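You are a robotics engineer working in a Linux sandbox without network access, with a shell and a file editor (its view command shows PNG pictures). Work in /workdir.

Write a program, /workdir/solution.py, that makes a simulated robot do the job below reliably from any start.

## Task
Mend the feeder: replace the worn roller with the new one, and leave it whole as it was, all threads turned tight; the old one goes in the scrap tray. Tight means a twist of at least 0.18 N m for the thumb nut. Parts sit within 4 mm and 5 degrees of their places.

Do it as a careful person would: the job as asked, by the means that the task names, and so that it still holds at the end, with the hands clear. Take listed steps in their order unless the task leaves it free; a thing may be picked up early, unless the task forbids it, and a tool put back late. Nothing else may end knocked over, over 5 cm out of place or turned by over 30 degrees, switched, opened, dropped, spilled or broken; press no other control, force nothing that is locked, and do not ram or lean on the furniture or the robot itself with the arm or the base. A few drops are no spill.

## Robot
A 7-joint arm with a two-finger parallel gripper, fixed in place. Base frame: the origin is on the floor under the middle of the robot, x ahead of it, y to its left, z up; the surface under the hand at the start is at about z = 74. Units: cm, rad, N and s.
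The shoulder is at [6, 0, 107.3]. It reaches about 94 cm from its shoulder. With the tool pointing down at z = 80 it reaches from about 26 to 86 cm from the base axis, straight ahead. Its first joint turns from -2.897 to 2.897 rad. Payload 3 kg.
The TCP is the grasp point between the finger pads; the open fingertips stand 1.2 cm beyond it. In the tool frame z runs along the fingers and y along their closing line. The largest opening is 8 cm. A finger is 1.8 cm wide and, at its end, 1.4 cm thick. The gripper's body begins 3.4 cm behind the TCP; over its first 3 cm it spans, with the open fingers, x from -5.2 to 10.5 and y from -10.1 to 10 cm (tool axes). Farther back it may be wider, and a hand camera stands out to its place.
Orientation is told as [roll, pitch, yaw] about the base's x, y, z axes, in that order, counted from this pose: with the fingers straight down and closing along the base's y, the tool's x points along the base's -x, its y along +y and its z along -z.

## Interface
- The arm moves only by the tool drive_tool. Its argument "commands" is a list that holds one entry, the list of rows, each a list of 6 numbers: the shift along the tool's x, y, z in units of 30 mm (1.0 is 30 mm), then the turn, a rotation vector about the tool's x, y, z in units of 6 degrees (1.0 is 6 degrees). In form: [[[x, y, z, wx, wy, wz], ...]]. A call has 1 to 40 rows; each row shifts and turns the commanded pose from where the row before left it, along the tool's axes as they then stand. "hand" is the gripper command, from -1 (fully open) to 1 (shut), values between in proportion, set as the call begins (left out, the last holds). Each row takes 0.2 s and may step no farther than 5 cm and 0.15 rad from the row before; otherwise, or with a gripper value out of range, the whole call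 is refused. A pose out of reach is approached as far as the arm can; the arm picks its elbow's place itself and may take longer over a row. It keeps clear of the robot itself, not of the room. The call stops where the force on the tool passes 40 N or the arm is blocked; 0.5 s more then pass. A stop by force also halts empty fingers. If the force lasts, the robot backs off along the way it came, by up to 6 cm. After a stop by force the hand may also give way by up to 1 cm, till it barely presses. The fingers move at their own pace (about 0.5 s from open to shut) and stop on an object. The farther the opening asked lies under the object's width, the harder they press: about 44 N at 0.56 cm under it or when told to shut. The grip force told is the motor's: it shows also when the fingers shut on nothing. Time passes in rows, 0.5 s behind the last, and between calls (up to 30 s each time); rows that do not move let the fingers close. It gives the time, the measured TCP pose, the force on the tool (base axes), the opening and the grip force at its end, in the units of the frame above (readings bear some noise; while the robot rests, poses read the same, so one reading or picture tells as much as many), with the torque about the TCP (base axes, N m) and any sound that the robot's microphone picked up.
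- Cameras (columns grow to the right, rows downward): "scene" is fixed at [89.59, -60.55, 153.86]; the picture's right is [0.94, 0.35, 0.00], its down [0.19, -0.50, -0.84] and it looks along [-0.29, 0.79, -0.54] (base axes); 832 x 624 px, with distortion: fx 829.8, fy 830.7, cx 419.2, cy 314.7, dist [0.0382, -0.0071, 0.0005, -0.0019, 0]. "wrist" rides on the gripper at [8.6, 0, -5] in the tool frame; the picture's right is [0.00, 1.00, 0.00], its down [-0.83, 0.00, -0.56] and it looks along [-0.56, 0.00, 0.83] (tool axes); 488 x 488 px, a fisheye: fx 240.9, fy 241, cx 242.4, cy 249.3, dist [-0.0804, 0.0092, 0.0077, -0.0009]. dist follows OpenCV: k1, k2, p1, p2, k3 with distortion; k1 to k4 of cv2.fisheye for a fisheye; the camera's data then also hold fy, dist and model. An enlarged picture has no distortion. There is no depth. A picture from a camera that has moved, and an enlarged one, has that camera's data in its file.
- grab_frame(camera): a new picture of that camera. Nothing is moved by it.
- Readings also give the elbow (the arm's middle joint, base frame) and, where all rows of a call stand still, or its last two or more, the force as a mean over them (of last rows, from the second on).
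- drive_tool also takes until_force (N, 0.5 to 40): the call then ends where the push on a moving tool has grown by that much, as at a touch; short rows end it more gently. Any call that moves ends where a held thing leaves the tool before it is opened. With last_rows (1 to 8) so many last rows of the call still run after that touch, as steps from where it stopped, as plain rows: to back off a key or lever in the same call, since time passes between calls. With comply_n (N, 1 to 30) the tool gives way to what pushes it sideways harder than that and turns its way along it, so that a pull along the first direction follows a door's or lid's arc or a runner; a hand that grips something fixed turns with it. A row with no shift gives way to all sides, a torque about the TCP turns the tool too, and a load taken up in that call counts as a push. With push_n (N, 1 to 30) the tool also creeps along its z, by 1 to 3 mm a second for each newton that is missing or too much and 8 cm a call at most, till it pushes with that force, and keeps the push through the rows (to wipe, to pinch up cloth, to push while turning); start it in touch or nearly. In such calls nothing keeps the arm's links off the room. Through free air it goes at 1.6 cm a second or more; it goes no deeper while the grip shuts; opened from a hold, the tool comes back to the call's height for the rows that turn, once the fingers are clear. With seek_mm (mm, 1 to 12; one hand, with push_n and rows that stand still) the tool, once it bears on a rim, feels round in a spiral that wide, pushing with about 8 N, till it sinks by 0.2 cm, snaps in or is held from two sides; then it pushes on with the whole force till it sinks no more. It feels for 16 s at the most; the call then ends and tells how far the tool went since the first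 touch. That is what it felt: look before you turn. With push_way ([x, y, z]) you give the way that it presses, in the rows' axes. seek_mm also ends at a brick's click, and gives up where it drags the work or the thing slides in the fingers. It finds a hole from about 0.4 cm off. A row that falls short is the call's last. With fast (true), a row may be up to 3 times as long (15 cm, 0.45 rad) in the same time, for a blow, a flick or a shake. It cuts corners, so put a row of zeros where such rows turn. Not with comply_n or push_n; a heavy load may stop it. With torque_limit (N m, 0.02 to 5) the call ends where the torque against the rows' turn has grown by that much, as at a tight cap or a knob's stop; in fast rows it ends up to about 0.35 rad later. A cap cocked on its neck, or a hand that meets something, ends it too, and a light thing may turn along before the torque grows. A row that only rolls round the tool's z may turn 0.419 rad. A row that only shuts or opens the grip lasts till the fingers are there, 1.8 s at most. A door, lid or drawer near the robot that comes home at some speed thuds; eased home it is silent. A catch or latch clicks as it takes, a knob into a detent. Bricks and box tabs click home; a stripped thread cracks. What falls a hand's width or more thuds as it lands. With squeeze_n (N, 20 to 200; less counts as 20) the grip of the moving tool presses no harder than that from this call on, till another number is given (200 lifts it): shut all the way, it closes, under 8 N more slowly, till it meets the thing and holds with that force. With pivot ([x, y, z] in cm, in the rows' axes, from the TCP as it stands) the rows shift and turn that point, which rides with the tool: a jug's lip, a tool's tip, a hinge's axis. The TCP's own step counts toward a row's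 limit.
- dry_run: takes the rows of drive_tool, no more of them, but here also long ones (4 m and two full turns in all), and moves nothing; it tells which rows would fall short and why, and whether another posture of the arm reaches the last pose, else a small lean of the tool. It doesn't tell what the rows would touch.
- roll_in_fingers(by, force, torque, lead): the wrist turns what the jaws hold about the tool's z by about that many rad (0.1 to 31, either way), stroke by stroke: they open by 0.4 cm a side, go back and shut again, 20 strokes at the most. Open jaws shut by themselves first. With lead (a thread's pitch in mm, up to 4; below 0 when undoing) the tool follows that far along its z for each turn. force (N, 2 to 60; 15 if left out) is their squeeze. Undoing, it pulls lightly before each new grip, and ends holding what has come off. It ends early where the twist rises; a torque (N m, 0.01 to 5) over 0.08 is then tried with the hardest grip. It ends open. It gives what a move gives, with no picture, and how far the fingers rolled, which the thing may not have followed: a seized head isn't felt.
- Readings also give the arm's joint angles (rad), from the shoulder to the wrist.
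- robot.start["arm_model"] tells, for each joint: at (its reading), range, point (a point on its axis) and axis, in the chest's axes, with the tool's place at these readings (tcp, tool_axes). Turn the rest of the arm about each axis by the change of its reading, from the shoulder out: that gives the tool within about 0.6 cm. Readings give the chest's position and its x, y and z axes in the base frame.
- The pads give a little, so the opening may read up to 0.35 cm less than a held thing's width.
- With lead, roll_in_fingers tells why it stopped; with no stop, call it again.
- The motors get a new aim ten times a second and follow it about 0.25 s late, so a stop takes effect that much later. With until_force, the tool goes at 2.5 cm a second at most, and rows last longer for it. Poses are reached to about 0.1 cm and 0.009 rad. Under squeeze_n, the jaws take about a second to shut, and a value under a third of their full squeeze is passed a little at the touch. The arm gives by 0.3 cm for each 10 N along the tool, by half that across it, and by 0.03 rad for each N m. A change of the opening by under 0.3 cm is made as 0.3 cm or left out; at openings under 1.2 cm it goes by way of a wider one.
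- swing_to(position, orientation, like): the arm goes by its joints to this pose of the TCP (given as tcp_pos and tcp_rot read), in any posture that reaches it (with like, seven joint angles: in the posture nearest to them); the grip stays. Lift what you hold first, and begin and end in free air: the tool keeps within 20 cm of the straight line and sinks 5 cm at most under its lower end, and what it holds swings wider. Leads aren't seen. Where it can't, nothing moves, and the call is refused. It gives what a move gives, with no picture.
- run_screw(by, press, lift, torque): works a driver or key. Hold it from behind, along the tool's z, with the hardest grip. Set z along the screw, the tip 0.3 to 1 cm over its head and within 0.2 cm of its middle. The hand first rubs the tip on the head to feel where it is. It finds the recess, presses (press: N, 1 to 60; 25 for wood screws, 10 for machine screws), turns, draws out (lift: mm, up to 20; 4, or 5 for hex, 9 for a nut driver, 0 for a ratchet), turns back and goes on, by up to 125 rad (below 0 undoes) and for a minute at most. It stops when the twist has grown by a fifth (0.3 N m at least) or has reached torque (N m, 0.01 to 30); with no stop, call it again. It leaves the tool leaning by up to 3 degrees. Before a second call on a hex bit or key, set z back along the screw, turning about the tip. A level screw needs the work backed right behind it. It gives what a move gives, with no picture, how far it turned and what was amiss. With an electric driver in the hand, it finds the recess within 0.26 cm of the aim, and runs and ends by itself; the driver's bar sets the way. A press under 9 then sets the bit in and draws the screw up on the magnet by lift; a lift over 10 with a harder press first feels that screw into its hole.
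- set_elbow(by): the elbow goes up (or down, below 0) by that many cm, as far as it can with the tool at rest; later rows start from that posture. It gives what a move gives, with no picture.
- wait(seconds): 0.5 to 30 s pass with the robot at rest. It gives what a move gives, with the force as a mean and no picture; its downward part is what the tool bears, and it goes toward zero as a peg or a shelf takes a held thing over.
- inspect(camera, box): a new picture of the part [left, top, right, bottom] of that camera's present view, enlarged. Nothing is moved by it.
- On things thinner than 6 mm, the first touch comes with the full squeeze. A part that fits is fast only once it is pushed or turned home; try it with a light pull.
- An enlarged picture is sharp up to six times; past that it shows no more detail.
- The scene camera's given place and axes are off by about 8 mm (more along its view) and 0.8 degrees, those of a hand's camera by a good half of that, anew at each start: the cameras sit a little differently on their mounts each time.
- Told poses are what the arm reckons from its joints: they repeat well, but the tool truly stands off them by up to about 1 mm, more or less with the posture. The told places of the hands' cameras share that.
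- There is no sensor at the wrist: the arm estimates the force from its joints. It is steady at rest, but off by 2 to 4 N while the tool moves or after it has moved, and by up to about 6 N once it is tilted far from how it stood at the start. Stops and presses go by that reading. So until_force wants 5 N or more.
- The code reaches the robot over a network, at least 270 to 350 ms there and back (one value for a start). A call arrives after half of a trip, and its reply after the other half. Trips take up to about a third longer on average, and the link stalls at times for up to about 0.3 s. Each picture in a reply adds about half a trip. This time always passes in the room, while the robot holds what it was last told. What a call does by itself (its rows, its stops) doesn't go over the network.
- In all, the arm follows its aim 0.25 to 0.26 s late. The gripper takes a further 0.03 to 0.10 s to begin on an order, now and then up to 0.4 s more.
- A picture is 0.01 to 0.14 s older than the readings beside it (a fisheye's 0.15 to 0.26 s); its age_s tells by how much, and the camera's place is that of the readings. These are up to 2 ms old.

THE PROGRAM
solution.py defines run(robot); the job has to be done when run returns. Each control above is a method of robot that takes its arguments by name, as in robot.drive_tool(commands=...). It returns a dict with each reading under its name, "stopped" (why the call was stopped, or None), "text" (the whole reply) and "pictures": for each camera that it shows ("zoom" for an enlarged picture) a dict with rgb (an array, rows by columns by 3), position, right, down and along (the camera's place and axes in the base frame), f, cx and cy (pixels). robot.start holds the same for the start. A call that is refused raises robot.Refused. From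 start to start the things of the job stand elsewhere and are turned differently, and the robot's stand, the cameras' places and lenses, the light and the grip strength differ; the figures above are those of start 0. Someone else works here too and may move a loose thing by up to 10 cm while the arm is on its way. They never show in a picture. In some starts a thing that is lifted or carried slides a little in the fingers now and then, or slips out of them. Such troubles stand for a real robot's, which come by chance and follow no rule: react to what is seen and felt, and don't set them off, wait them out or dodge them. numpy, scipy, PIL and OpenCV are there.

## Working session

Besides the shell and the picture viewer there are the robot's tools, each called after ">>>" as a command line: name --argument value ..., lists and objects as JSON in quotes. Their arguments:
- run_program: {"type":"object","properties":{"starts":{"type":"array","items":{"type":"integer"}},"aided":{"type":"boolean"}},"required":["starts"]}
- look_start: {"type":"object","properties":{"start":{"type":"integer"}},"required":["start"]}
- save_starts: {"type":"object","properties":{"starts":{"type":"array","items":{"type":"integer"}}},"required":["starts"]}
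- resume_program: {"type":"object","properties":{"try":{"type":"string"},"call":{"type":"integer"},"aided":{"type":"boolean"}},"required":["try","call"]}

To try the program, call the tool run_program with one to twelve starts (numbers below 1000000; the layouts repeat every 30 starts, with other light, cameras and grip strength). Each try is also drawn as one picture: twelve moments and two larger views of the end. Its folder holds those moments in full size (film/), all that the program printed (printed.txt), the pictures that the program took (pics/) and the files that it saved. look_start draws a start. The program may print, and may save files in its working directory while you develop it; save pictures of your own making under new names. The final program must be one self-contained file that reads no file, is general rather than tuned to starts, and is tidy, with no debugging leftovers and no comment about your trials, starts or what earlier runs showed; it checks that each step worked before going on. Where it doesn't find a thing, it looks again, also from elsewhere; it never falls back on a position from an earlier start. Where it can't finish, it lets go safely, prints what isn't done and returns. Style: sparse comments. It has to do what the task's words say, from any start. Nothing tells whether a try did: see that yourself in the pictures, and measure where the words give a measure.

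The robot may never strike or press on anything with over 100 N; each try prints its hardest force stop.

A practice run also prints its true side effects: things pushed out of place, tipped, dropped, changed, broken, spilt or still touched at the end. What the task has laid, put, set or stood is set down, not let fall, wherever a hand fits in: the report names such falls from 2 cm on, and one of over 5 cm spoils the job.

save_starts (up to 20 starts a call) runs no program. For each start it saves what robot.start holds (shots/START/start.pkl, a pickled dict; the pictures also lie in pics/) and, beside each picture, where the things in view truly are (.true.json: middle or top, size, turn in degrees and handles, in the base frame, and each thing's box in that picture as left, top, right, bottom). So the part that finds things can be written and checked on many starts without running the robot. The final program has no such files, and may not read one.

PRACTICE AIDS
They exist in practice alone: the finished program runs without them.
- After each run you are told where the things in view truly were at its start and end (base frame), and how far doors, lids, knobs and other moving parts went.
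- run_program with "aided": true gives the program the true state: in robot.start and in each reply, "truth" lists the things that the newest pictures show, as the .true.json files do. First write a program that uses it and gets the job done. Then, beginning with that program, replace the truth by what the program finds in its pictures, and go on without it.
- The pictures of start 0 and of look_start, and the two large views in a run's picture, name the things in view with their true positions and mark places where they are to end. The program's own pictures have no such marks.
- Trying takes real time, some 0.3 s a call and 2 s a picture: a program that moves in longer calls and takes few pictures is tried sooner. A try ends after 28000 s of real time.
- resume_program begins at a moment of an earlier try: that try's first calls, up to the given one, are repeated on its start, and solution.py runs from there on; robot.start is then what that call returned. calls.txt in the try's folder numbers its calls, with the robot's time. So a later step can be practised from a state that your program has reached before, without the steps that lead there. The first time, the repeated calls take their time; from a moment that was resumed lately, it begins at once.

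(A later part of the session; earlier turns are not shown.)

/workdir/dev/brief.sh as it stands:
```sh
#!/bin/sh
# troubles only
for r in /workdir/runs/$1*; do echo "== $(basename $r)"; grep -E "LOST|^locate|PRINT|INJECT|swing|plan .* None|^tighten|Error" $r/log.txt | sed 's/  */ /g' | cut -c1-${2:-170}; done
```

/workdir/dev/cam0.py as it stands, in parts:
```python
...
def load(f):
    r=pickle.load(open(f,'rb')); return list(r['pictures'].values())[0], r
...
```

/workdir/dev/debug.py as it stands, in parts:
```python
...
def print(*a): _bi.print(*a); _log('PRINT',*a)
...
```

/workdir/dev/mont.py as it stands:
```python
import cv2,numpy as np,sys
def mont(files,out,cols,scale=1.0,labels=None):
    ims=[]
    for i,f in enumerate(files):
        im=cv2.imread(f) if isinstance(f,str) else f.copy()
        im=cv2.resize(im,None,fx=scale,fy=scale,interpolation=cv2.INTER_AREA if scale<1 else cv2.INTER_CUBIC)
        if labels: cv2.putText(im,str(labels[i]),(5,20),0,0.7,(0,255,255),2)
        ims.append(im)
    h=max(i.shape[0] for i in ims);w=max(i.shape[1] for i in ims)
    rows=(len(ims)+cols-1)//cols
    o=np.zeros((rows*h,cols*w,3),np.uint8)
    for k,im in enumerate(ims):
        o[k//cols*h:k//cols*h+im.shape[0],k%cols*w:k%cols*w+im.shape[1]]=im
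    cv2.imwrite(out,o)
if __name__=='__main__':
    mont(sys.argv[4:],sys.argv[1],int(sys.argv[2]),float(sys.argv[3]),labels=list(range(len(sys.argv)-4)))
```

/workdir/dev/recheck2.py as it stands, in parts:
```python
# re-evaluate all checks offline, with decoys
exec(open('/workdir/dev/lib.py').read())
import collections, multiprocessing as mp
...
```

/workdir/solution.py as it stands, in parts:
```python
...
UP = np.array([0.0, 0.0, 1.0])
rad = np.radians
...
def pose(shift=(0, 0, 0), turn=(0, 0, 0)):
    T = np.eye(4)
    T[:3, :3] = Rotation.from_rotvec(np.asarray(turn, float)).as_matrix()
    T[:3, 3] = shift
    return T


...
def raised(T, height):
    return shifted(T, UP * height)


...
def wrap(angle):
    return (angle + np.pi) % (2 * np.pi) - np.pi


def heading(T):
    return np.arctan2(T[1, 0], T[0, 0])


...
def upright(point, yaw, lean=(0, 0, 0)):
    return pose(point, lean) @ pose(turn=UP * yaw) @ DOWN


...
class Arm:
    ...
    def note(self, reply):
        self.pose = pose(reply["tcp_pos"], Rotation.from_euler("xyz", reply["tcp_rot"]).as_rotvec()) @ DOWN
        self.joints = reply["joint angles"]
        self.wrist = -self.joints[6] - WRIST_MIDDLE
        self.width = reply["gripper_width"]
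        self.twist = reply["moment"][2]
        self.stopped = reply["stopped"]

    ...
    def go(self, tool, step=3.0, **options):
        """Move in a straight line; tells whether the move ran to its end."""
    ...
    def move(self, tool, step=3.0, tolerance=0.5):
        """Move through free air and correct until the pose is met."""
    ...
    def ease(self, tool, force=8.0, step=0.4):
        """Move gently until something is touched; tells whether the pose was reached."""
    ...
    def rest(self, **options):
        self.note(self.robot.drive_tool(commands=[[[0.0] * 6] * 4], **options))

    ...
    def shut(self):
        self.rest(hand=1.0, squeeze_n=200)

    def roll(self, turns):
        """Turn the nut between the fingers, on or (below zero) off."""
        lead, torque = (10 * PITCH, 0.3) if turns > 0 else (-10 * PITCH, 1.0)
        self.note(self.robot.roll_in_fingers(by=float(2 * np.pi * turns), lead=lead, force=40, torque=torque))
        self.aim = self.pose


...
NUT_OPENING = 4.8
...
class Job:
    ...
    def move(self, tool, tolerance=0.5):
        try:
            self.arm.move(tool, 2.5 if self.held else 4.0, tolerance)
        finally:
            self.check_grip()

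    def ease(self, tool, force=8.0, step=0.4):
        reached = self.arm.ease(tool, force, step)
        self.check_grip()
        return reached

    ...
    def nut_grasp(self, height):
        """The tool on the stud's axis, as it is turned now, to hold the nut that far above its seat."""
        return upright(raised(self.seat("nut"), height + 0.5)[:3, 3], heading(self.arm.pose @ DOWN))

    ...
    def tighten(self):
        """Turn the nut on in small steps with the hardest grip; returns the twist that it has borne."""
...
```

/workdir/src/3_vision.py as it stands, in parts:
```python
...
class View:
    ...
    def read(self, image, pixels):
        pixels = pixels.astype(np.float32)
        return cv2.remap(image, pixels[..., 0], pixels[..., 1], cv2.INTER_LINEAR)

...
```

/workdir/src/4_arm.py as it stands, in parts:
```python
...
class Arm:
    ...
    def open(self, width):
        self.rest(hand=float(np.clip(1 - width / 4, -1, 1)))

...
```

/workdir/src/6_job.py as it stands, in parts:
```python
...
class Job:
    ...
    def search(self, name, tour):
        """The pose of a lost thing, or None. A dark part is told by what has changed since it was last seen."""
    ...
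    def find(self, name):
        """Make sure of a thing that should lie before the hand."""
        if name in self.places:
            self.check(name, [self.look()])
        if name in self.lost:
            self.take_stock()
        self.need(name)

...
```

>>> run_program --starts '[120,126,127,128,131,132,133,135,137,138,139,140]'

```text
start 120: the program ran to its end; ended at 1234 s after 442 calls; force stops 0; side effects: none; picture: runs/032_start120/film.png
truly, at the start (base frame, cm): new roller middle [37.9, 50.6, 76.0], turned 139.0 degrees; pressure bar middle [61.2, 47.0, 82.5], turned -45.0 degrees; thumb nut middle [67.4, 40.8, 83.2], turned -45.0 degrees; worn roller middle [61.5, 46.7, 78.5], turned -45.0 degrees; scrap tray top [75.3, 23.8, 74.4], turned -66.0 degrees; roller cradle middle [42.7, 64.7, 75.8], turned -79.0 degrees
truly, at the end (base frame, cm): new roller middle [61.7, 46.6, 78.5], turned -45.0 degrees; pressure bar middle [61.2, 47.1, 82.5], turned -45.0 degrees; thumb nut middle [67.4, 40.8, 83.2], turned -96.0 degrees; worn roller middle [75.3, 23.7, 76.4], turned -66.0 degrees; scrap tray top [75.3, 23.8, 74.4], turned -66.0 degrees; leaflet middle [79.2, 65.5, 87.3], turned -44.0 degrees; roller cradle middle [42.7, 64.7, 75.8], turned -79.0 degrees
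Trying to fit the new roller: the new roller slipped out of the fingers.
Trying to fit the new roller: the new roller slipped out of the fingers.
Trying to put the pressure bar back: the bar slipped out of the fingers.
Trying to put the pressure bar back: the bar slipped out of the fingers.
The feeder is mended.

start 126: the program ran to its end; ended at 848 s after 284 calls; force stops 0; side effects: none; picture: runs/032_start126/film.png
truly, at the start (base frame, cm): new roller middle [61.7, 8.1, 76.0], turned -169.0 degrees; pressure bar middle [71.5, -5.0, 82.5], turned -90.0 degrees; thumb nut middle [71.5, -13.8, 83.2], turned -90.0 degrees; worn roller middle [71.5, -5.5, 78.5], turned -90.0 degrees; scrap tray top [64.0, -30.0, 74.4], turned -53.0 degrees; scrap tray middle [64.0, -30.0, 75.7], turned -53.0 degrees
truly, at the end (base frame, cm): new roller middle [71.5, -5.5, 78.5], turned -90.0 degrees; pressure bar middle [71.6, -5.0, 82.5], turned -90.0 degrees; thumb nut middle [71.5, -13.8, 83.2], turned 165.0 degrees; worn roller middle [63.8, -30.0, 76.4], turned 127.0 degrees; scrap tray top [64.0, -30.1, 74.4], turned -53.0 degrees; leaflet middle [91.8, -2.6, 87.3], turned -89.0 degrees; roller cradle middle [64.6, 21.3, 75.8], turned -84.0 degrees
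The feeder is mended.

start 127: the program ran to its end; ended at 928 s after 352 calls; force stops 0; side effects: none; picture: runs/032_start127/film.png
truly, at the start (base frame, cm): new roller middle [26.1, 63.1, 76.0], turned -108.0 degrees; pressure bar middle [47.0, 61.2, 82.5], turned -45.0 degrees; thumb nut middle [53.2, 54.9, 83.2], turned -45.0 degrees; worn roller middle [47.4, 60.8, 78.5], turned -45.0 degrees; scrap tray top [59.4, 39.7, 74.4], turned -67.0 degrees
truly, at the end (base frame, cm): new roller middle [47.4, 60.9, 78.5], turned -45.0 degrees; pressure bar middle [47.1, 61.2, 82.5], turned -45.0 degrees; thumb nut middle [53.2, 54.9, 83.2], turned -76.0 degrees; worn roller middle [59.7, 39.6, 76.4], turned -67.0 degrees; scrap tray top [59.4, 39.7, 74.4], turned -67.0 degrees; leaflet middle [64.8, 75.8, 87.3], turned -55.0 degrees; roller cradle middle [33.8, 76.9, 75.8], turned -22.0 degrees
The feeder is mended.

start 128: the program ran to its end; ended at 981 s after 365 calls; force stops 0; side effects: none; picture: runs/032_start128/film.png
truly, at the start (base frame, cm): new roller middle [31.8, 55.2, 76.0], turned -89.0 degrees; pressure bar middle [54.1, 54.1, 82.5], turned -45.0 degrees; thumb nut middle [60.3, 47.9, 83.2], turned -45.0 degrees; worn roller middle [54.4, 53.7, 78.5], turned -45.0 degrees; scrap tray top [60.3, 31.6, 74.4], turned -66.0 degrees; scrap tray middle [60.3, 31.6, 75.7], turned -66.0 degrees
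truly, at the end (base frame, cm): new roller middle [54.5, 53.7, 78.5], turned -45.0 degrees; pressure bar middle [54.2, 54.1, 82.5], turned -45.0 degrees; thumb nut middle [60.3, 47.9, 83.2], turned -79.0 degrees; worn roller middle [60.5, 31.5, 76.4], turned -66.0 degrees; scrap tray top [60.3, 31.6, 74.4], turned -66.0 degrees; leaflet middle [65.8, 73.9, 87.3], turned -41.0 degrees; roller cradle middle [35.0, 70.3, 75.8], turned -36.0 degrees; scrap tray middle [60.3, 31.6, 75.7], turned -66.0 degrees
The feeder is mended.

start 131: the program ran to its end; ended at 1043 s after 352 calls; force stops 0; side effects: none; picture: runs/032_start131/film.png
truly, at the start (base frame, cm): new roller middle [8.7, 55.4, 76.0], turned 137.0 degrees; pressure bar middle [10.0, 71.5, 82.5], turned 0.0 degrees; thumb nut middle [18.8, 71.5, 83.2], turned 0.0 degrees; worn roller middle [10.5, 71.5, 78.5], turned 0.0 degrees; scrap tray top [35.7, 63.8, 74.4], turned -9.0 degrees
truly, at the end (base frame, cm): new roller middle [10.4, 71.5, 78.5], turned 0.0 degrees; pressure bar middle [10.0, 71.5, 82.5], turned 0.0 degrees; thumb nut middle [18.8, 71.5, 83.2], turned -18.0 degrees; worn roller middle [35.8, 64.0, 76.4], turned -9.0 degrees; scrap tray top [35.7, 63.8, 74.4], turned -9.0 degrees; roller cradle middle [-8.9, 63.2, 75.8], turned -24.0 degrees; leaflet middle [14.0, 93.5, 87.3], turned 4.0 degrees
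Trying to take the thumb nut off: the nut slipped out of the fingers.
Trying to fit the new roller: the new roller slipped out of the fingers.
The feeder is mended.

start 132: the program ran to its end; ended at 904 s after 294 calls; force stops 0; side effects: none; picture: runs/032_start132/film.png
truly, at the start (base frame, cm): new roller middle [38.7, 64.5, 76.0], turned -134.0 degrees; pressure bar middle [57.6, 50.6, 82.5], turned -45.0 degrees; thumb nut middle [63.9, 44.3, 83.2], turned -45.0 degrees; worn roller middle [58.0, 50.2, 78.5], turned -45.0 degrees; scrap tray top [71.0, 25.6, 74.4], turned -66.0 degrees; scrap tray middle [71.0, 25.6, 75.7], turned -66.0 degrees
truly, at the end (base frame, cm): new roller middle [58.0, 50.2, 78.5], turned -45.0 degrees; pressure bar middle [57.6, 50.6, 82.5], turned -45.0 degrees; thumb nut middle [63.9, 44.3, 83.2], turned -87.0 degrees; worn roller middle [71.0, 25.4, 76.4], turned -66.0 degrees; scrap tray top [71.0, 25.6, 74.4], turned -66.0 degrees; leaflet middle [75.8, 63.3, 87.3], turned -45.0 degrees
The feeder is mended.

start 133: the program ran to its end; ended at 999 s after 367 calls; force stops 0; side effects: none; picture: runs/032_start133/film.png
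truly, at the start (base frame, cm): new roller middle [50.0, 33.4, 76.0], turned -14.0 degrees; pressure bar middle [61.2, 47.0, 82.5], turned -45.0 degrees; thumb nut middle [67.4, 40.8, 83.2], turned -45.0 degrees; worn roller middle [61.5, 46.7, 78.5], turned -45.0 degrees; scrap tray top [81.7, 26.1, 74.4], turned -48.0 degrees
truly, at the end (base frame, cm): new roller middle [61.5, 46.6, 78.5], turned -45.0 degrees; pressure bar middle [61.1, 47.1, 82.5], turned -45.0 degrees; thumb nut middle [67.4, 40.8, 83.2], turned -100.0 degrees; worn roller middle [82.0, 26.3, 76.4], turned -48.0 degrees; scrap tray top [81.8, 26.1, 74.4], turned -48.0 degrees; roller cradle middle [41.2, 55.6, 75.8], turned -56.0 degrees; leaflet middle [83.6, 56.3, 87.3], turned -53.0 degrees
The feeder is mended.

start 135: the program ran to its end; ended at 820 s after 267 calls; force stops 0; side effects: none; picture: runs/032_start135/film.png
truly, at the start (base frame, cm): new roller middle [58.9, 8.6, 76.0], turned 33.0 degrees; pressure bar middle [71.5, -5.0, 82.5], turned -90.0 degrees; thumb nut middle [71.5, -13.8, 83.2], turned -90.0 degrees; worn roller middle [71.5, -5.5, 78.5], turned -90.0 degrees; scrap tray top [77.3, -31.1, 74.4], turned -71.0 degrees
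truly, at the end (base frame, cm): new roller middle [71.5, -5.4, 78.5], turned -90.0 degrees; pressure bar middle [71.5, -4.9, 82.5], turned -90.0 degrees; thumb nut middle [71.5, -13.8, 83.2], turned -130.0 degrees; worn roller middle [77.7, -31.0, 76.4], turned -71.0 degrees; scrap tray top [77.3, -31.1, 74.4], turned -71.0 degrees; leaflet middle [94.2, 5.5, 87.3], turned -84.0 degrees; roller cradle middle [72.7, 20.7, 75.8], turned -114.0 degrees
The feeder is mended.

start 137: the program ran to its end; ended at 891 s after 322 calls; force stops 0; side effects: none; picture: runs/032_start137/film.png
truly, at the start (base frame, cm): new roller middle [55.8, 14.0, 76.0], turned 41.0 degrees; pressure bar middle [71.5, 5.0, 82.5], turned -90.0 degrees; thumb nut middle [71.5, -3.8, 83.2], turned -90.0 degrees; worn roller middle [71.5, 4.5, 78.5], turned -90.0 degrees; scrap tray top [61.6, -20.9, 74.4], turned -112.0 degrees
truly, at the end (base frame, cm): new roller middle [71.5, 4.6, 78.5], turned -89.0 degrees; pressure bar middle [71.5, 5.0, 82.5], turned -90.0 degrees; thumb nut middle [71.5, -3.8, 83.2], turned -113.0 degrees; worn roller middle [61.8, -21.1, 76.4], turned -112.0 degrees; scrap tray top [61.6, -20.9, 74.4], turned -112.0 degrees; leaflet middle [94.6, -1.5, 87.3], turned -99.0 degrees; roller cradle middle [74.5, 32.8, 75.8], turned -58.0 degrees
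The feeder is mended.

start 138: the program ran to its end; ended at 863 s after 298 calls; force stops 0; side effects: none; picture: runs/032_start138/film.png
truly, at the start (base frame, cm): new roller middle [37.3, 58.9, 76.0], turned -172.0 degrees; pressure bar middle [54.1, 61.2, 82.5], turned -45.0 degrees; thumb nut middle [60.3, 54.9, 83.2], turned -45.0 degrees; worn roller middle [54.4, 60.8, 78.5], turned -45.0 degrees; scrap tray top [62.6, 41.1, 74.4], turned -10.0 degrees; scrap tray middle [62.6, 41.1, 75.7], turned -10.0 degrees
truly, at the end (base frame, cm): new roller middle [54.6, 60.8, 78.5], turned -45.0 degrees; pressure bar middle [54.1, 61.2, 82.5], turned -45.0 degrees; thumb nut middle [60.3, 54.9, 83.2], turned -78.0 degrees; worn roller middle [62.6, 41.4, 76.4], turned 170.0 degrees; scrap tray top [62.6, 41.2, 74.4], turned -10.0 degrees; leaflet middle [66.8, 79.9, 87.3], turned -46.0 degrees; roller cradle middle [32.9, 75.4, 75.8], turned -54.0 degrees; scrap tray middle [62.6, 41.2, 75.7], turned -10.0 degrees
The feeder is mended.

start 139: the program ran to its end; ended at 1039 s after 375 calls; force stops 0; side effects: none; picture: runs/032_start139/film.png
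truly, at the start (base frame, cm): new roller middle [41.2, 61.9, 76.0], turned 140.0 degrees; pressure bar middle [64.7, 50.6, 82.5], turned -45.0 degrees; thumb nut middle [70.9, 44.3, 83.2], turned -45.0 degrees; worn roller middle [65.1, 50.2, 78.5], turned -45.0 degrees; scrap tray top [75.9, 28.9, 74.4], turned -67.0 degrees
truly, at the end (base frame, cm): new roller middle [65.1, 50.2, 78.5], turned -45.0 degrees; pressure bar middle [64.8, 50.6, 82.5], turned -45.0 degrees; thumb nut middle [70.9, 44.3, 83.2], turned -100.0 degrees; worn roller middle [75.8, 28.7, 76.4], turned -67.0 degrees; scrap tray top [76.0, 28.9, 74.4], turned -67.0 degrees; roller cradle middle [51.8, 68.3, 75.8], turned -38.0 degrees; leaflet middle [84.5, 65.4, 87.3], turned -39.0 degrees
The feeder is mended.

start 140: the program ran to its end; ended at 895 s after 300 calls; force stops 0; side effects: none; picture: runs/032_start140/film.png
truly, at the start (base frame, cm): new roller middle [59.4, 25.3, 76.0], turned 66.0 degrees; pressure bar middle [71.5, -5.0, 82.5], turned -90.0 degrees; thumb nut middle [71.5, -13.8, 83.2], turned -90.0 degrees; worn roller middle [71.5, -5.5, 78.5], turned -90.0 degrees; scrap tray top [72.0, -29.1, 74.4], turned -70.0 degrees
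truly, at the end (base frame, cm): new roller middle [71.5, -5.7, 78.5], turned -90.0 degrees; pressure bar middle [71.5, -4.9, 82.5], turned -90.0 degrees; thumb nut middle [71.5, -13.8, 83.2], turned -133.0 degrees; worn roller middle [71.9, -29.2, 76.4], turned -70.0 degrees; scrap tray top [72.0, -29.1, 74.4], turned -70.0 degrees; leaflet middle [94.9, -10.0, 87.3], turned -88.0 degrees
The feeder is mended.
```

```bash
cd /workdir; cp -r src dev/src_v3; dev/brief.sh 032 150 | grep -v swing | grep -v "PRINT The feeder" | cut -c1-150; grep -c "^park" runs/032_*/log.txt | tr '\n' ' '
```

```text
== 032_start120
locate new roller #34 [-18.43 -13.91 2.01] x[-1. -0.06 -0. ] z[-0.03 0.41 0.91] ev 0.92 of 20 15.7s 
PRINT Trying to fit the new roller: the new roller slipped out of the fingers.
locate new roller #163 [-16.73 -12.41 1.97] x[-0.95 -0.31 -0. ] z[ 0.01 -0.02 1. ] ev 0.92 of 22 4.6s 
PRINT Trying to fit the new roller: the new roller slipped out of the fingers.
locate new roller #195 [-15.45 -12.02 1.98] x[-0.9 -0.44 0. ] z[-0.07 0.14 0.99] ev 0.93 of 22 13.2s 
PRINT Trying to put the pressure bar back: the bar slipped out of the fingers.
locate bar #261 [ -0.17 -20.52 0.67] x[ 1. -0.02 0. ] z[-0. -0.02 1. ] ev 0.88 of 74 24.7s 
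PRINT Trying to put the pressure bar back: the bar slipped out of the fingers.
locate bar #290 [ -0.12 -20.27 0.64] x[ 1. -0.01 0. ] z[-0. 0. 1.] ev 0.84 of 74 19.8s 
check bar shown 1.00 share 0.06 res 0.33 [ -0.12 -20.27 0.64] x[ 1. -0.01 0. ] z[-0. 0. 1.] rival [0.46][0.6] LOST 
locate bar #312 [ -7.66 -22.09 0.66] x[-1. 0.01 0. ] z[ 0. -0. 1.] ev 0.84 of 72 16.5s 
tighten 0.29
== 032_start126
locate new roller #34 [-13.19 -9.32 2.02] x[ 0.19 -0.98 0. ] z[-0.05 -0.01 1. ] ev 0.9 of 20 16.7s 
tighten 0.27
== 032_start127
locate new roller #34 [-16.36 -12.96 1.99] x[ 0.45 -0.89 0.01] z[0.01 0.01 1. ] ev 0.89 of 20 8.6s 
tighten 0.09
tighten 0.38
== 032_start128
locate new roller #35 [-16.87 -14.57 1.98] x[ 0.72 -0.69 -0. ] z[-0.03 -0.04 1. ] ev 0.93 of 20 6.0s 
tighten 0.23
tighten 0.19
tighten 0.49
== 032_start131
locate new roller #35 [ -0.93 -16.44 1.97] x[-0.74 0.68 0. ] z[0.06 0.07 1. ] ev 0.9 of 20 4.5s 
PRINT Trying to take the thumb nut off: the nut slipped out of the fingers.
locate nut #82 [ 9. -11.08 0.87] x[ 0.99 -0.12 -0.01] z[ 0.01 -0.01 1. ] ev 0.94 of 19 7.5s 
PRINT Trying to fit the new roller: the new roller slipped out of the fingers.
locate new roller #183 [ 0.63 -11.84 1.97] x[-0.27 0.96 -0. ] z[0.16 0.05 0.99] ev 0.92 of 21 8.2s 
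check bar shown 1.00 share 0.00 res 0.30 [-18.02 -24.83 0.7 ] x[ 1. -0. -0.] z[ 0. -0. 1.] rival [0.35][0.87] LOST 
locate bar #234 [-23.04 -19.65 0.66] x[ 1. -0. 0.] z[-0. 0.02 1. ] ev 0.75 of 72 22.0s 
tighten 0.27
== 032_start132
locate new roller #34 [-23.27 -2.96 1.98] x[ 0.02 -1. -0. ] z[-0.4 -0.01 0.92] ev 0.91 of 20 4.0s 
check bar shown 1.00 share 0.00 res 0.30 [-11.93 -18.88 0.7 ] x[ 1. -0.01 -0. ] z[0. 0. 1.] rival [0.0][0.25] LOST 
locate bar #183 [-12.01 -24.2 0.67] x[-1. 0. -0.] z[-0. 0. 1.] ev 0.83 of 72 39.3s 
tighten 0.50
== 032_start133
locate new roller #35 [ 1.3 -17.75 1.95] x[0.85 0.52 0. ] z[-0.06 0.1 0.99] ev 0.9 of 20 15.2s 
check bar shown 1.00 share 0.10 res 0.45 [-20.96 -22.93 0.7 ] x[ 1. -0. -0.] z[ 0. -0. 1.] rival [0.91][0.81] LOST 
locate bar #185 [-26.78 -22.02 0.65] x[-1. -0. 0.] z[0. 0.01 1. ] ev 0.82 of 72 38.1s 
tighten 0.00
tighten 0.39
== 032_start135
locate new roller #34 [-13.35 -12.97 2.01] x[-0.55 0.84 -0.01] z[0.03 0.03 1. ] ev 0.91 of 20 10.0s 
tighten 0.27
== 032_start137
locate new roller #34 [ -8.65 -15.99 2. ] x[-0.66 0.76 -0. ] z[-0.2 -0.17 0.97] ev 0.93 of 20 4.1s 
tighten 0.33
== 032_start138
locate new roller #35 [ -9.95 -13.07 2. ] x[-0.6 -0.8 -0. ] z[-0.2 0.15 0.97] ev 0.92 of 20 4.3s 
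tighten 0.39
== 032_start139
locate new roller #34 [-24.13 -8.56 1.95] x[-1. -0.09 0. ] z[-0. 0.03 1. ] ev 0.92 of 20 7.8s 
tighten 0.12
tighten 0.28
== 032_start140
locate new roller #34 [-29.79 -12.19 2.04] x[-0.92 0.4 -0. ] z[-0.08 -0.18 0.98] ev 0.91 of 20 12.7s 
tighten 0.25
tighten 0.46
runs/032_start120/log.txt:2 runs/032_start126/log.txt:2 runs/032_start127/log.txt:2 runs/032_start128/log.txt:2 runs/032_start131/log.txt:2 runs/032_start132/log.txt:2 runs/032_start133/log.txt:2 runs/032_start135/log.txt:2 runs/032_start137/log.txt:2 runs/032_start138/log.txt:2 runs/032_start139/log.txt:2 runs/032_start140/log.txt:2 
```

View /workdir/runs/032_start120/film.png

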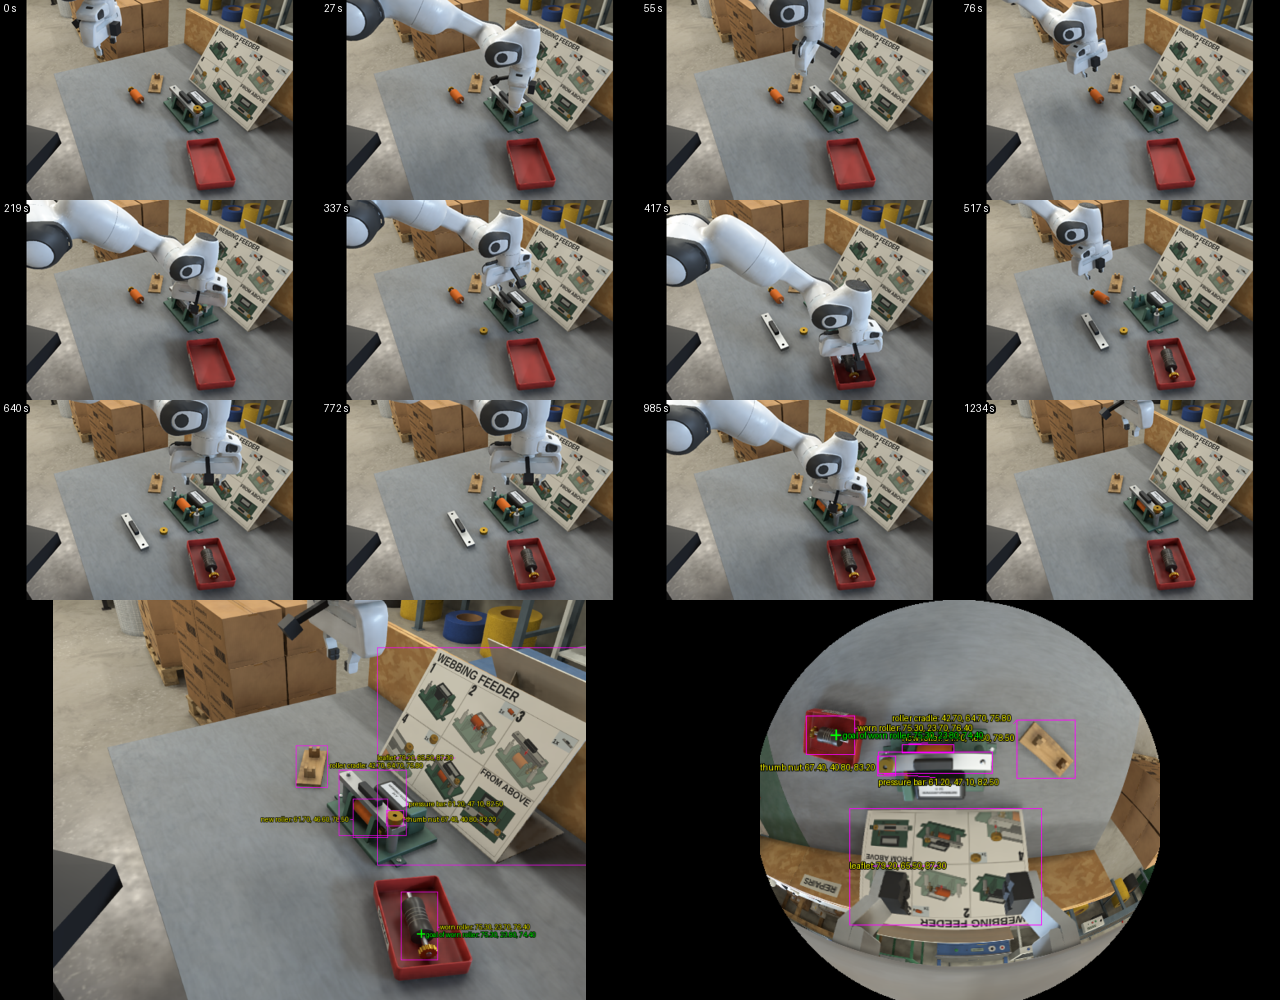

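```bash
cd /workdir && cat > dev/tw.py <<'EOF'
import re,sys,glob
for d in sorted(glob.glob(f'/workdir/runs/{sys.argv[1]}*')):
    L=open(d+'/log.txt').read().split('\n'); k=max(i for i,l in enumerate(L) if l.startswith('screw_on')) if any(l.startswith('screw_on') for l in L) else None
    if k is None: continue
    out=[]; on=False; prev=None
    for l in L[k:]:
        if l.startswith('nut_height'): out.append('\n   h'+l.split()[1]); on=True
        elif l.startswith('tighten'): out.append('=> '+l.split()[1])
        elif on:
            m=re.search(r't\S+ (\w+) (\d*) (\{.*?\})? ?->.* Mz (\S+) w(\S+)',l)
            if not m: continue
            if m[1]=='roll_': out.append('ROLL'+re.search(r"'by': (\S+)\}",l)[1]+str(re.findall(r"rolled[^']*",l))+l[l.rfind(']',0,l.find("['")) +1:][:70])
            elif m[2]=='4': out.append(('S' if m[3] and '1.0' in m[3] else 'O' if m[3] else '')+m[4])
    print(d[-12:],' '.join(out))
EOF
python3 dev/tw.py 032 | cut -c1-230 | grep -v "h0.[3-9]" | head -70
```

```text
032_start120 
   h0.26 ROLL12.57['rolled: 12.566']  ['fingers rolled: 12.566'] 
   h0.01 0.06 S0.09 0.05 -0.06 0.07 0.09 0.02 0.14 0.09 -0.02 -0.1 0.04 -0.02 -0.11 -0.06 -0.17 0.11 0.0 0.13 0.02 0.16 0.06 0.27 0.27 0.31 0.32 0.33 0.23 0.39 O0.1 => 0.29 O0.1 
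   h0.00
032_start126 
   h0.09 -0.1 S-0.11 -0.1 -0.13 -0.1 -0.12 -0.15 -0.12 -0.1 -0.14 -0.1 -0.2 0.12 0.09 0.14 0.1 -0.07 0.09 0.13 0.06 0.19 0.23 O-0.04 => 0.27 O-0.02 
   h0.00
032_start127 
   h0.24 ROLL12.04['rolled: 12.043']  ['fingers rolled: 12.043'] 
   h0.04 0.06 S-0.06 -0.04 0.01 -0.06 0.07 0.01 0.07 -0.01 -0.08 -0.18 -0.14 -0.09 -0.08 -0.06 0.01 0.02 -0.09 -0.1 0.01 0.01 0.05 0.09 0.07 0.01 0.02 0.15 0.07 0.14 0.08 0.05 0.02 0.15 0.05 0.01 -0.03 0.02 0.0 0.04 0.15 0.14 0.1 
   h0.00 -0.08 S0.09 -0.04 -0.01 0.09 0.0 -0.17 -0.21 -0.34 -0.18 0.01 0.13 0.37 O-0.01 => 0.38 O-0.02 
   h0.00
032_start128 
   h0.24 ROLL12.26['rolled: 12.252']  ['fingers rolled: 12.252'] 
   h0.03 0.01 S-0.05 0.11 -0.09 -0.15 -0.12 -0.1 -0.02 0.24 0.23 -0.02 0.1 -0.04 -0.01 0.13 0.08 0.05 0.08 0.0 -0.01 0.09 0.05 0.01 0.15 0.11 0.01 0.06 0.22 0.13 0.39 O0.16 => 0.23 ROLL3.14['rolled: 0.0'] the twist at the wrist ro
   h0.01 -0.13 S-0.11 0.06 -0.04 0.11 -0.08 -0.06 -0.12 -0.32 -0.21 -0.17 0.19 O0.0 => 0.19 ROLL3.14['rolled: 0.017'] the twist at the wrist rose to the torque asked for ['fingers rolled: 
   h0.03 -0.04 S-0.09 -0.01 0.07 0.14 0.06 0.13 -0.14 -0.04 -0.19 -0.21 0.1 0.11 0.09 0.03 0.22 0.12 0.61 O0.12 => 0.49 O0.12 
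   h0.00
032_start131 
   h0.25 ROLL12.57['rolled: 12.566']  ['fingers rolled: 12.566'] 
   h0.00 0.16 S0.16 0.14 0.15 0.2 0.09 0.11 0.11 -0.01 0.15 0.15 0.23 0.15 0.27 0.35 0.13 0.23 0.36 0.28 0.3 0.38 0.34 0.47 O0.2 => 0.27 O0.2 
   h0.04
032_start132 
   h0.27 ROLL12.57['rolled: 12.566']  ['fingers rolled: 12.566'] 
   h0.01 0.05 S-0.1 -0.09 -0.21 -0.13 -0.1 0.06 0.08 0.11 -0.24 0.03 -0.15 0.06 -0.07 0.27 0.3 0.18 0.05 0.36 O-0.14 => 0.50 O-0.15 
   h0.03
032_start133 
   h0.28 ROLL12.57['rolled: 12.566']  ['fingers rolled: 12.566'] 
   h0.02 0.17 S0.1 0.04 0.07 0.14 0.12 0.19 0.03 0.13 -0.06 0.01 0.08 0.07 0.02 -0.07 -0.07 0.09 0.04 0.0 0.16 0.27 0.47 0.35 0.2 0.33 0.08 0.36 0.26 0.21 0.31 0.43 0.09 0.37 0.24 0.03 0.24 0.23 -0.04 0.07 -0.06 0.1 0.04 O0.04 => 
   h0.00 0.04 S-0.01 0.04 -0.04 -0.12 -0.06 0.24 0.08 0.28 0.19 0.22 0.6 O0.21 => 0.39 O0.2 
   h0.00
032_start135 
   h0.04 -0.13 S-0.22 -0.13 -0.03 0.03 -0.03 -0.01 0.07 0.06 0.06 -0.03 -0.09 0.1 0.11 -0.01 0.04 0.17 O-0.1 => 0.27 O-0.1 
   h0.00
032_start137 
   h0.28 ROLL12.57['rolled: 12.566']  ['fingers rolled: 12.566'] 
   h0.03 0.19 S0.07 0.16 0.31 0.21 0.17 0.21 0.17 0.19 0.19 0.23 0.13 0.26 -0.06 0.11 -0.07 0.22 0.3 0.01 0.26 0.16 0.04 0.46 0.03 0.29 0.35 0.19 0.29 0.44 0.4 0.13 0.23 0.18 0.21 0.29 0.1 0.16 -0.1 -0.05 0.04 0.24 0.34 O0.01 => 0
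   h0.01
032_start138 
   h0.29 ROLL12.57['rolled: 12.566']  ['fingers rolled: 12.566'] 
   h0.00 0.15 S0.17 0.17 0.14 0.23 0.01 0.02 0.2 0.03 0.06 0.15 0.17 0.15 0.11 0.15 0.15 0.09 0.06 0.11 0.04 -0.05 -0.1 -0.1 0.24 0.34 0.15 0.14 0.34 0.39 0.3 0.5 O0.11 => 0.39 O0.1 
   h0.02
032_start139 
   h0.27 ROLL12.57['rolled: 12.566']  ['fingers rolled: 12.566'] 
   h0.00 -0.02 S-0.03 -0.09 -0.04 0.01 0.02 0.04 0.11 0.11 0.09 0.01 0.04 -0.17 -0.04 -0.05 -0.16 0.04 -0.12 -0.07 0.18 0.0 0.23 0.21 -0.03 0.21 0.19 0.1 0.18 0.19 0.09 0.18 0.22 0.09 0.05 0.07 -0.16 -0.06 -0.31 -0.22 -0.16 -0.12 
   h0.00 -0.08 S-0.04 -0.13 -0.13 -0.16 -0.16 0.04 -0.02 0.02 0.02 0.18 0.11 -0.02 0.16 0.16 -0.06 -0.09 -0.01 -0.06 -0.08 -0.27 -0.09 -0.08 -0.18 0.18 0.23 O-0.05 => 0.28 O-0.04 
   h0.00
032_start140 
   h0.04 -0.02 S0.01 0.07 0.02 0.04 0.02 -0.02 0.02 0.06 0.14 0.1 0.03 0.28 O0.03 => 0.25 ROLL3.14['rolled: 0.017'] the twist at the wrist rose to the torque asked for ['fingers rolled: 
   h0.01 0.15 0.16 S0.3 0.4 0.31 0.29 0.17 0.14 0.3 0.16 0.05 0.05 0.04 0.12 0.02 -0.13 -0.04 0.21 0.12 0.13 0.46 O0.0 => 0.46 O-0.01 
   h0.00
```

```bash
cd /workdir && tail -12 runs/032_start126/log.txt | cut -c1-150; python3 - <<'EOF'
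exec(open('/workdir/dev/lib.py').read())
f=sorted(glob.glob('/workdir/runs/032_start126/v*.pkl'))[-1]; d=pickle.load(open(f,'rb'))
open('/tmp/F126.txt','w').write(repr(d['places']['feeder'].tolist()))
EOF
cat src/*.py > solution.py; cat >> solution.py <<EOF


def run(robot):
    j=Job(robot); a=j.arm
    j.places['feeder']=np.array($(cat /tmp/F126.txt))
    T=upright(j.nut_grasp(0)[:3, 3], heading(j.places["feeder"]) + rad(150))
    a.move(raised(T,5),3,0.12); a.ease(T)
    for th in (0,0,0.01,0.02,0.03,0.04,0.06,0.08,0.1,0.13,0.16,0.2,0.25,0.3,0.4,0.5,0.1,0.05,0):
        a.move(T,3,0.1); a.rest(); t0=a.twist; a.shut(); t1=a.twist; y0=heading(a.pose)
        if th: a.go(a.aim@pose(turn=UP*th))
        a.rest(); t2=a.twist; w=a.width; y1=heading(a.pose); a.rest(); t2b=a.twist; a.open(NUT_OPENING); t3=a.twist
        print(f'th {th} turned {wrap(y0-y1):.3f} free {t0} shut {t1} strained {t2} {t2b} open {t3} drop {t2b-t3:.2f} w {w}')
    a.move(raised(T,6))
EOF
```

```text
  #279 t837.8 drive 4  -> [8.85 0.05 9.67] lean 0 w -0.13 F[-0.3, 0.9, 2.1] Mz 0.23 w3.1 g37.9 J[-0.3  0.7  0.1  1.7 -0.1  0.7 -0.6]  
  #280 t839.6 drive 4 {'hand': -0.2} -> [8.85 0.05 9.67] lean 0 w -0.14 F[-0.8, -0.1, 2.3] Mz -0.04 w4.79 g0.0 J[-0.3  0.7  0.1  1.7 -0.1  0.7 -0.6]  
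tighten 0.27
let_go
  #281 t841.3 drive 4 {'hand': -0.2} -> [8.85 0.05 9.67] lean 0 w -0.14 F[-0.7, -0.2, 2.0] Mz -0.02 w4.79 g0.0 J[-0.3  0.7  0.1  1.7 -0.1  0.7 -0.6]  
  #282 t844.1 drive 10 {'until_force': 12} -> [ 8.86 -0.01 14.72] lean 0 w -0.16 F[-1.9, -0.8, 2.3] Mz -0.07 w4.79 g0.1 J[-0.3  0.6  0.1  1.7 -0.   0.
  #283 pic wrist
check nut shown 0.81 share 0.81 res 0.95 [8.8 0.  9.2] x[ 1. -0. -0.] z[0. 0. 1.] rival [0.81][0.95]  
nut_height 0.00
withdraw
  #284 t847.4 drive 7  -> [-4.15 -4.9  37.  ] lean 0 w -0.79 F[-3.0, 0.5, 0.7] Mz 0.02 w4.79 g0.1 J[-0.1  0.2  0.1  1.8 -0.   1.2  0. ]  
PRINT The feeder is mended.
```

>>> resume_program --try "032_start126" --call 283

```text
start 126: the program ran to its end; ended at 1088 s after 156 calls; force stops 3, the hardest at 40 N; side effects: none; picture: runs/033_start126/film.png
truly, at the start (base frame, cm): new roller middle [61.7, 8.1, 76.0], turned -169.0 degrees; pressure bar middle [71.5, -5.0, 82.5], turned -90.0 degrees; thumb nut middle [71.5, -13.8, 83.2], turned -90.0 degrees; worn roller middle [71.5, -5.5, 78.5], turned -90.0 degrees; scrap tray top [64.0, -30.0, 74.4], turned -53.0 degrees; scrap tray middle [64.0, -30.0, 75.7], turned -53.0 degrees
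truly, at the end (base frame, cm): new roller middle [71.5, -5.5, 78.5], turned -90.0 degrees; pressure bar middle [71.6, -5.0, 82.5], turned -90.0 degrees; thumb nut middle [71.5, -13.8, 83.2], turned 161.0 degrees; worn roller middle [63.8, -30.0, 76.4], turned 127.0 degrees; scrap tray top [64.0, -30.1, 74.4], turned -53.0 degrees; scrap tray middle [64.0, -30.1, 75.7], turned -53.0 degrees; leaflet middle [91.8, -2.6, 87.3], turned -89.0 degrees; roller cradle middle [64.6, 21.3, 75.8], turned -84.0 degrees
th 0 turned 0.001 free -0.18 shut -0.22 strained -0.3 -0.31 open -0.2 drop -0.11 w 3.06
th 0 turned 0.000 free -0.17 shut -0.21 strained -0.26 -0.17 open -0.12 drop -0.05 w 3.06
th 0.01 turned 0.007 free -0.1 shut -0.1 strained 0.06 0.04 open -0.07 drop 0.11 w 3.06
th 0.02 turned 0.017 free -0.11 shut -0.12 strained 0.2 0.2 open -0.09 drop 0.29 w 3.06
th 0.03 turned 0.023 free -0.12 shut -0.06 strained 0.08 0.16 open -0.03 drop 0.19 w 3.06
th 0.04 turned 0.028 free 0.02 shut 0.17 strained 0.32 0.14 open 0.06 drop 0.08 w 3.06
th 0.06 turned 0.048 free 0.02 shut 0.1 strained 0.47 0.42 open 0.02 drop 0.40 w 3.06
th 0.08 turned 0.064 free 0.03 shut -0.07 strained 0.33 0.47 open 0.1 drop 0.37 w 3.06
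th 0.1 turned 0.084 free 0.03 shut -0.12 strained 0.38 0.19 open 0.06 drop 0.13 w 3.1
th 0.13 turned 0.119 free 0.02 shut -0.05 strained 0.33 0.14 open 0.02 drop 0.12 w 3.1
th 0.16 turned 0.145 free 0.0 shut -0.08 strained 0.25 0.05 open -0.07 drop 0.12 w 3.1
th 0.2 turned 0.185 free -0.17 shut -0.28 strained 0.03 0.24 open -0.1 drop 0.34 w 3.1
th 0.25 turned 0.230 free -0.15 shut -0.41 strained 0.42 0.34 open 0.04 drop 0.30 w 3.13
th 0.3 turned 0.293 free -0.01 shut -0.06 strained -0.05 0.04 open -0.03 drop 0.07 w 3.17
th 0.4 turned 0.394 free 0.04 shut -0.19 strained 0.04 -0.24 open -0.05 drop -0.19 w 3.13
th 0.5 turned 0.497 free 0.02 shut -0.16 strained -0.26 -0.35 open -0.05 drop -0.30 w 3.1
th 0.1 turned 0.084 free -0.04 shut -0.23 strained 0.35 0.18 open -0.05 drop 0.23 w 3.06
th 0.05 turned 0.051 free -0.1 shut -0.18 strained -0.05 -0.13 open -0.03 drop -0.10 w 3.06
th 0 turned 0.002 free 0.09 shut -0.12 strained -0.17 -0.07 open 0.06 drop -0.13 w 3.1
```

```bash
cd /workdir && sed -n 1,30p runs/032_start126/log.txt | grep -n "#1[5-7] " | cut -c1-120; cat src/*.py > solution.py; cat >> solution.py <<EOF


def run(robot):
    j=Job(robot); a=j.arm
    j.places['feeder']=np.array($(cat /tmp/F126.txt))
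    def yaw(s):
        t=[t for t in robot.grab_frame(camera='wrist')['truth'] if t['name']=='thumb nut' and 'centre' in t]
        print(s,t[0]['yaw'] if t else None, t[0]['centre'][2] if t else None)
    def back():
        a.open(NUT_OPENING); a.move(upright(j.nut_grasp(0)[:3, 3], heading(j.places["feeder"]) + rad(150)),3,0.1)
    T=upright(j.nut_grasp(0)[:3, 3], heading(j.places["feeder"]) + rad(150))
    a.open(NUT_OPENING); a.move(raised(T,4),3,0.12); a.ease(T); yaw('start')
    a.roll(-0.12); yaw('loosened'); back()
    for tq in (0.03,0.06,0.1,0.14,0.18,0.25,0.3,0.4,0.6):
        r=robot.roll_in_fingers(by=1.5,lead=1.25,force=40,torque=tq); a.note(r); a.aim=a.pose
        yaw(f"tq {tq} {r['stopped']} {[l for l in r['text'].splitlines() if 'rolled' in l]}"); back()
    for k in range(5):
        a.roll(-0.08); yaw('loosened'); back()
        yaw(f'tighten {j.tighten():.2f}'); back()
    a.move(raised(T,6))
EOF
```

```text
22:  #15 pic wrist
26:  #16 t38.6 drive 4 {'hand': -1.0} -> [ 8.82 -0.06 12.94] lean 0 w 0.19 F[-0.3, -0.3, 1.3] Mz -0.01 w7.99 g0.1 J[-0. 
27:  #17 t41.4 drive 10  -> [-4.02 -5.1  36.92] lean 0 w -0.77 F[-0.9, 1.5, -0.4] Mz 0.0 w7.99 g0.0 J[ 0.3  0.1 -0.3  1.
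```

>>> resume_program --try "032_start126" --call 15 --aided true

```text
start 126: the program ran to its end; ended at 532 s after 276 calls; force stops 0; side effects: none; picture: runs/034_start126/film.png
truly, at the start (base frame, cm): new roller middle [61.7, 8.1, 76.0], turned -169.0 degrees; pressure bar middle [71.5, -5.0, 82.5], turned -90.0 degrees; thumb nut middle [71.5, -13.8, 83.2], turned -90.0 degrees; worn roller middle [71.5, -5.5, 78.5], turned -90.0 degrees; scrap tray top [64.0, -30.0, 74.4], turned -53.0 degrees; scrap tray middle [64.0, -30.0, 75.7], turned -53.0 degrees
truly, at the end (base frame, cm): new roller middle [61.7, 8.1, 76.0], turned -169.0 degrees; pressure bar middle [71.5, -5.0, 82.5], turned -90.0 degrees; thumb nut middle [71.5, -13.8, 83.2], turned -118.0 degrees; worn roller middle [71.5, -5.5, 78.5], turned -90.0 degrees; scrap tray top [64.0, -30.0, 74.4], turned -53.0 degrees; scrap tray middle [64.0, -30.0, 75.7], turned -53.0 degrees; leaflet middle [91.8, -2.6, 87.3], turned -89.0 degrees; roller cradle middle [64.6, 21.3, 75.8], turned -84.0 degrees
start -90.0 83.2
loosened -46.0 83.2
tq 0.03 the twist at the wrist rose to the torque asked for ['fingers rolled: 0.559'] -88.0 83.2
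tq 0.06 the twist at the wrist rose to the torque asked for ['fingers rolled: 0.035'] -94.0 83.2
tq 0.1 the twist at the wrist rose to the torque asked for ['fingers rolled: 0.035'] -101.0 83.2
tq 0.14 the twist at the wrist rose to the torque asked for ['fingers rolled: 0.017'] -110.0 83.2
tq 0.18 the twist at the wrist rose to the torque asked for ['fingers rolled: 0.035'] -107.0 83.2
tq 0.25 the twist at the wrist rose to the torque asked for ['fingers rolled: 0.035'] -110.0 83.2
tq 0.3 the twist at the wrist rose to the torque asked for ['fingers rolled: 0.017'] -115.0 83.2
tq 0.4 the twist at the wrist rose to the torque asked for ['fingers rolled: 0.017'] -117.0 83.2
tq 0.6 the twist at the wrist rose to the torque asked for ['fingers rolled: 0.035'] -122.0 83.2
loosened -106.0 83.2
tighten 0.32 -112.0 83.2
loosened -83.0 83.2
tighten 0.43 -123.0 83.2
loosened -107.0 83.2
tighten 0.37 -116.0 83.2
loosened -87.0 83.2
tighten 0.39 -118.0 83.2
loosened -107.0 83.2
tighten 0.46 -118.0 83.2
```

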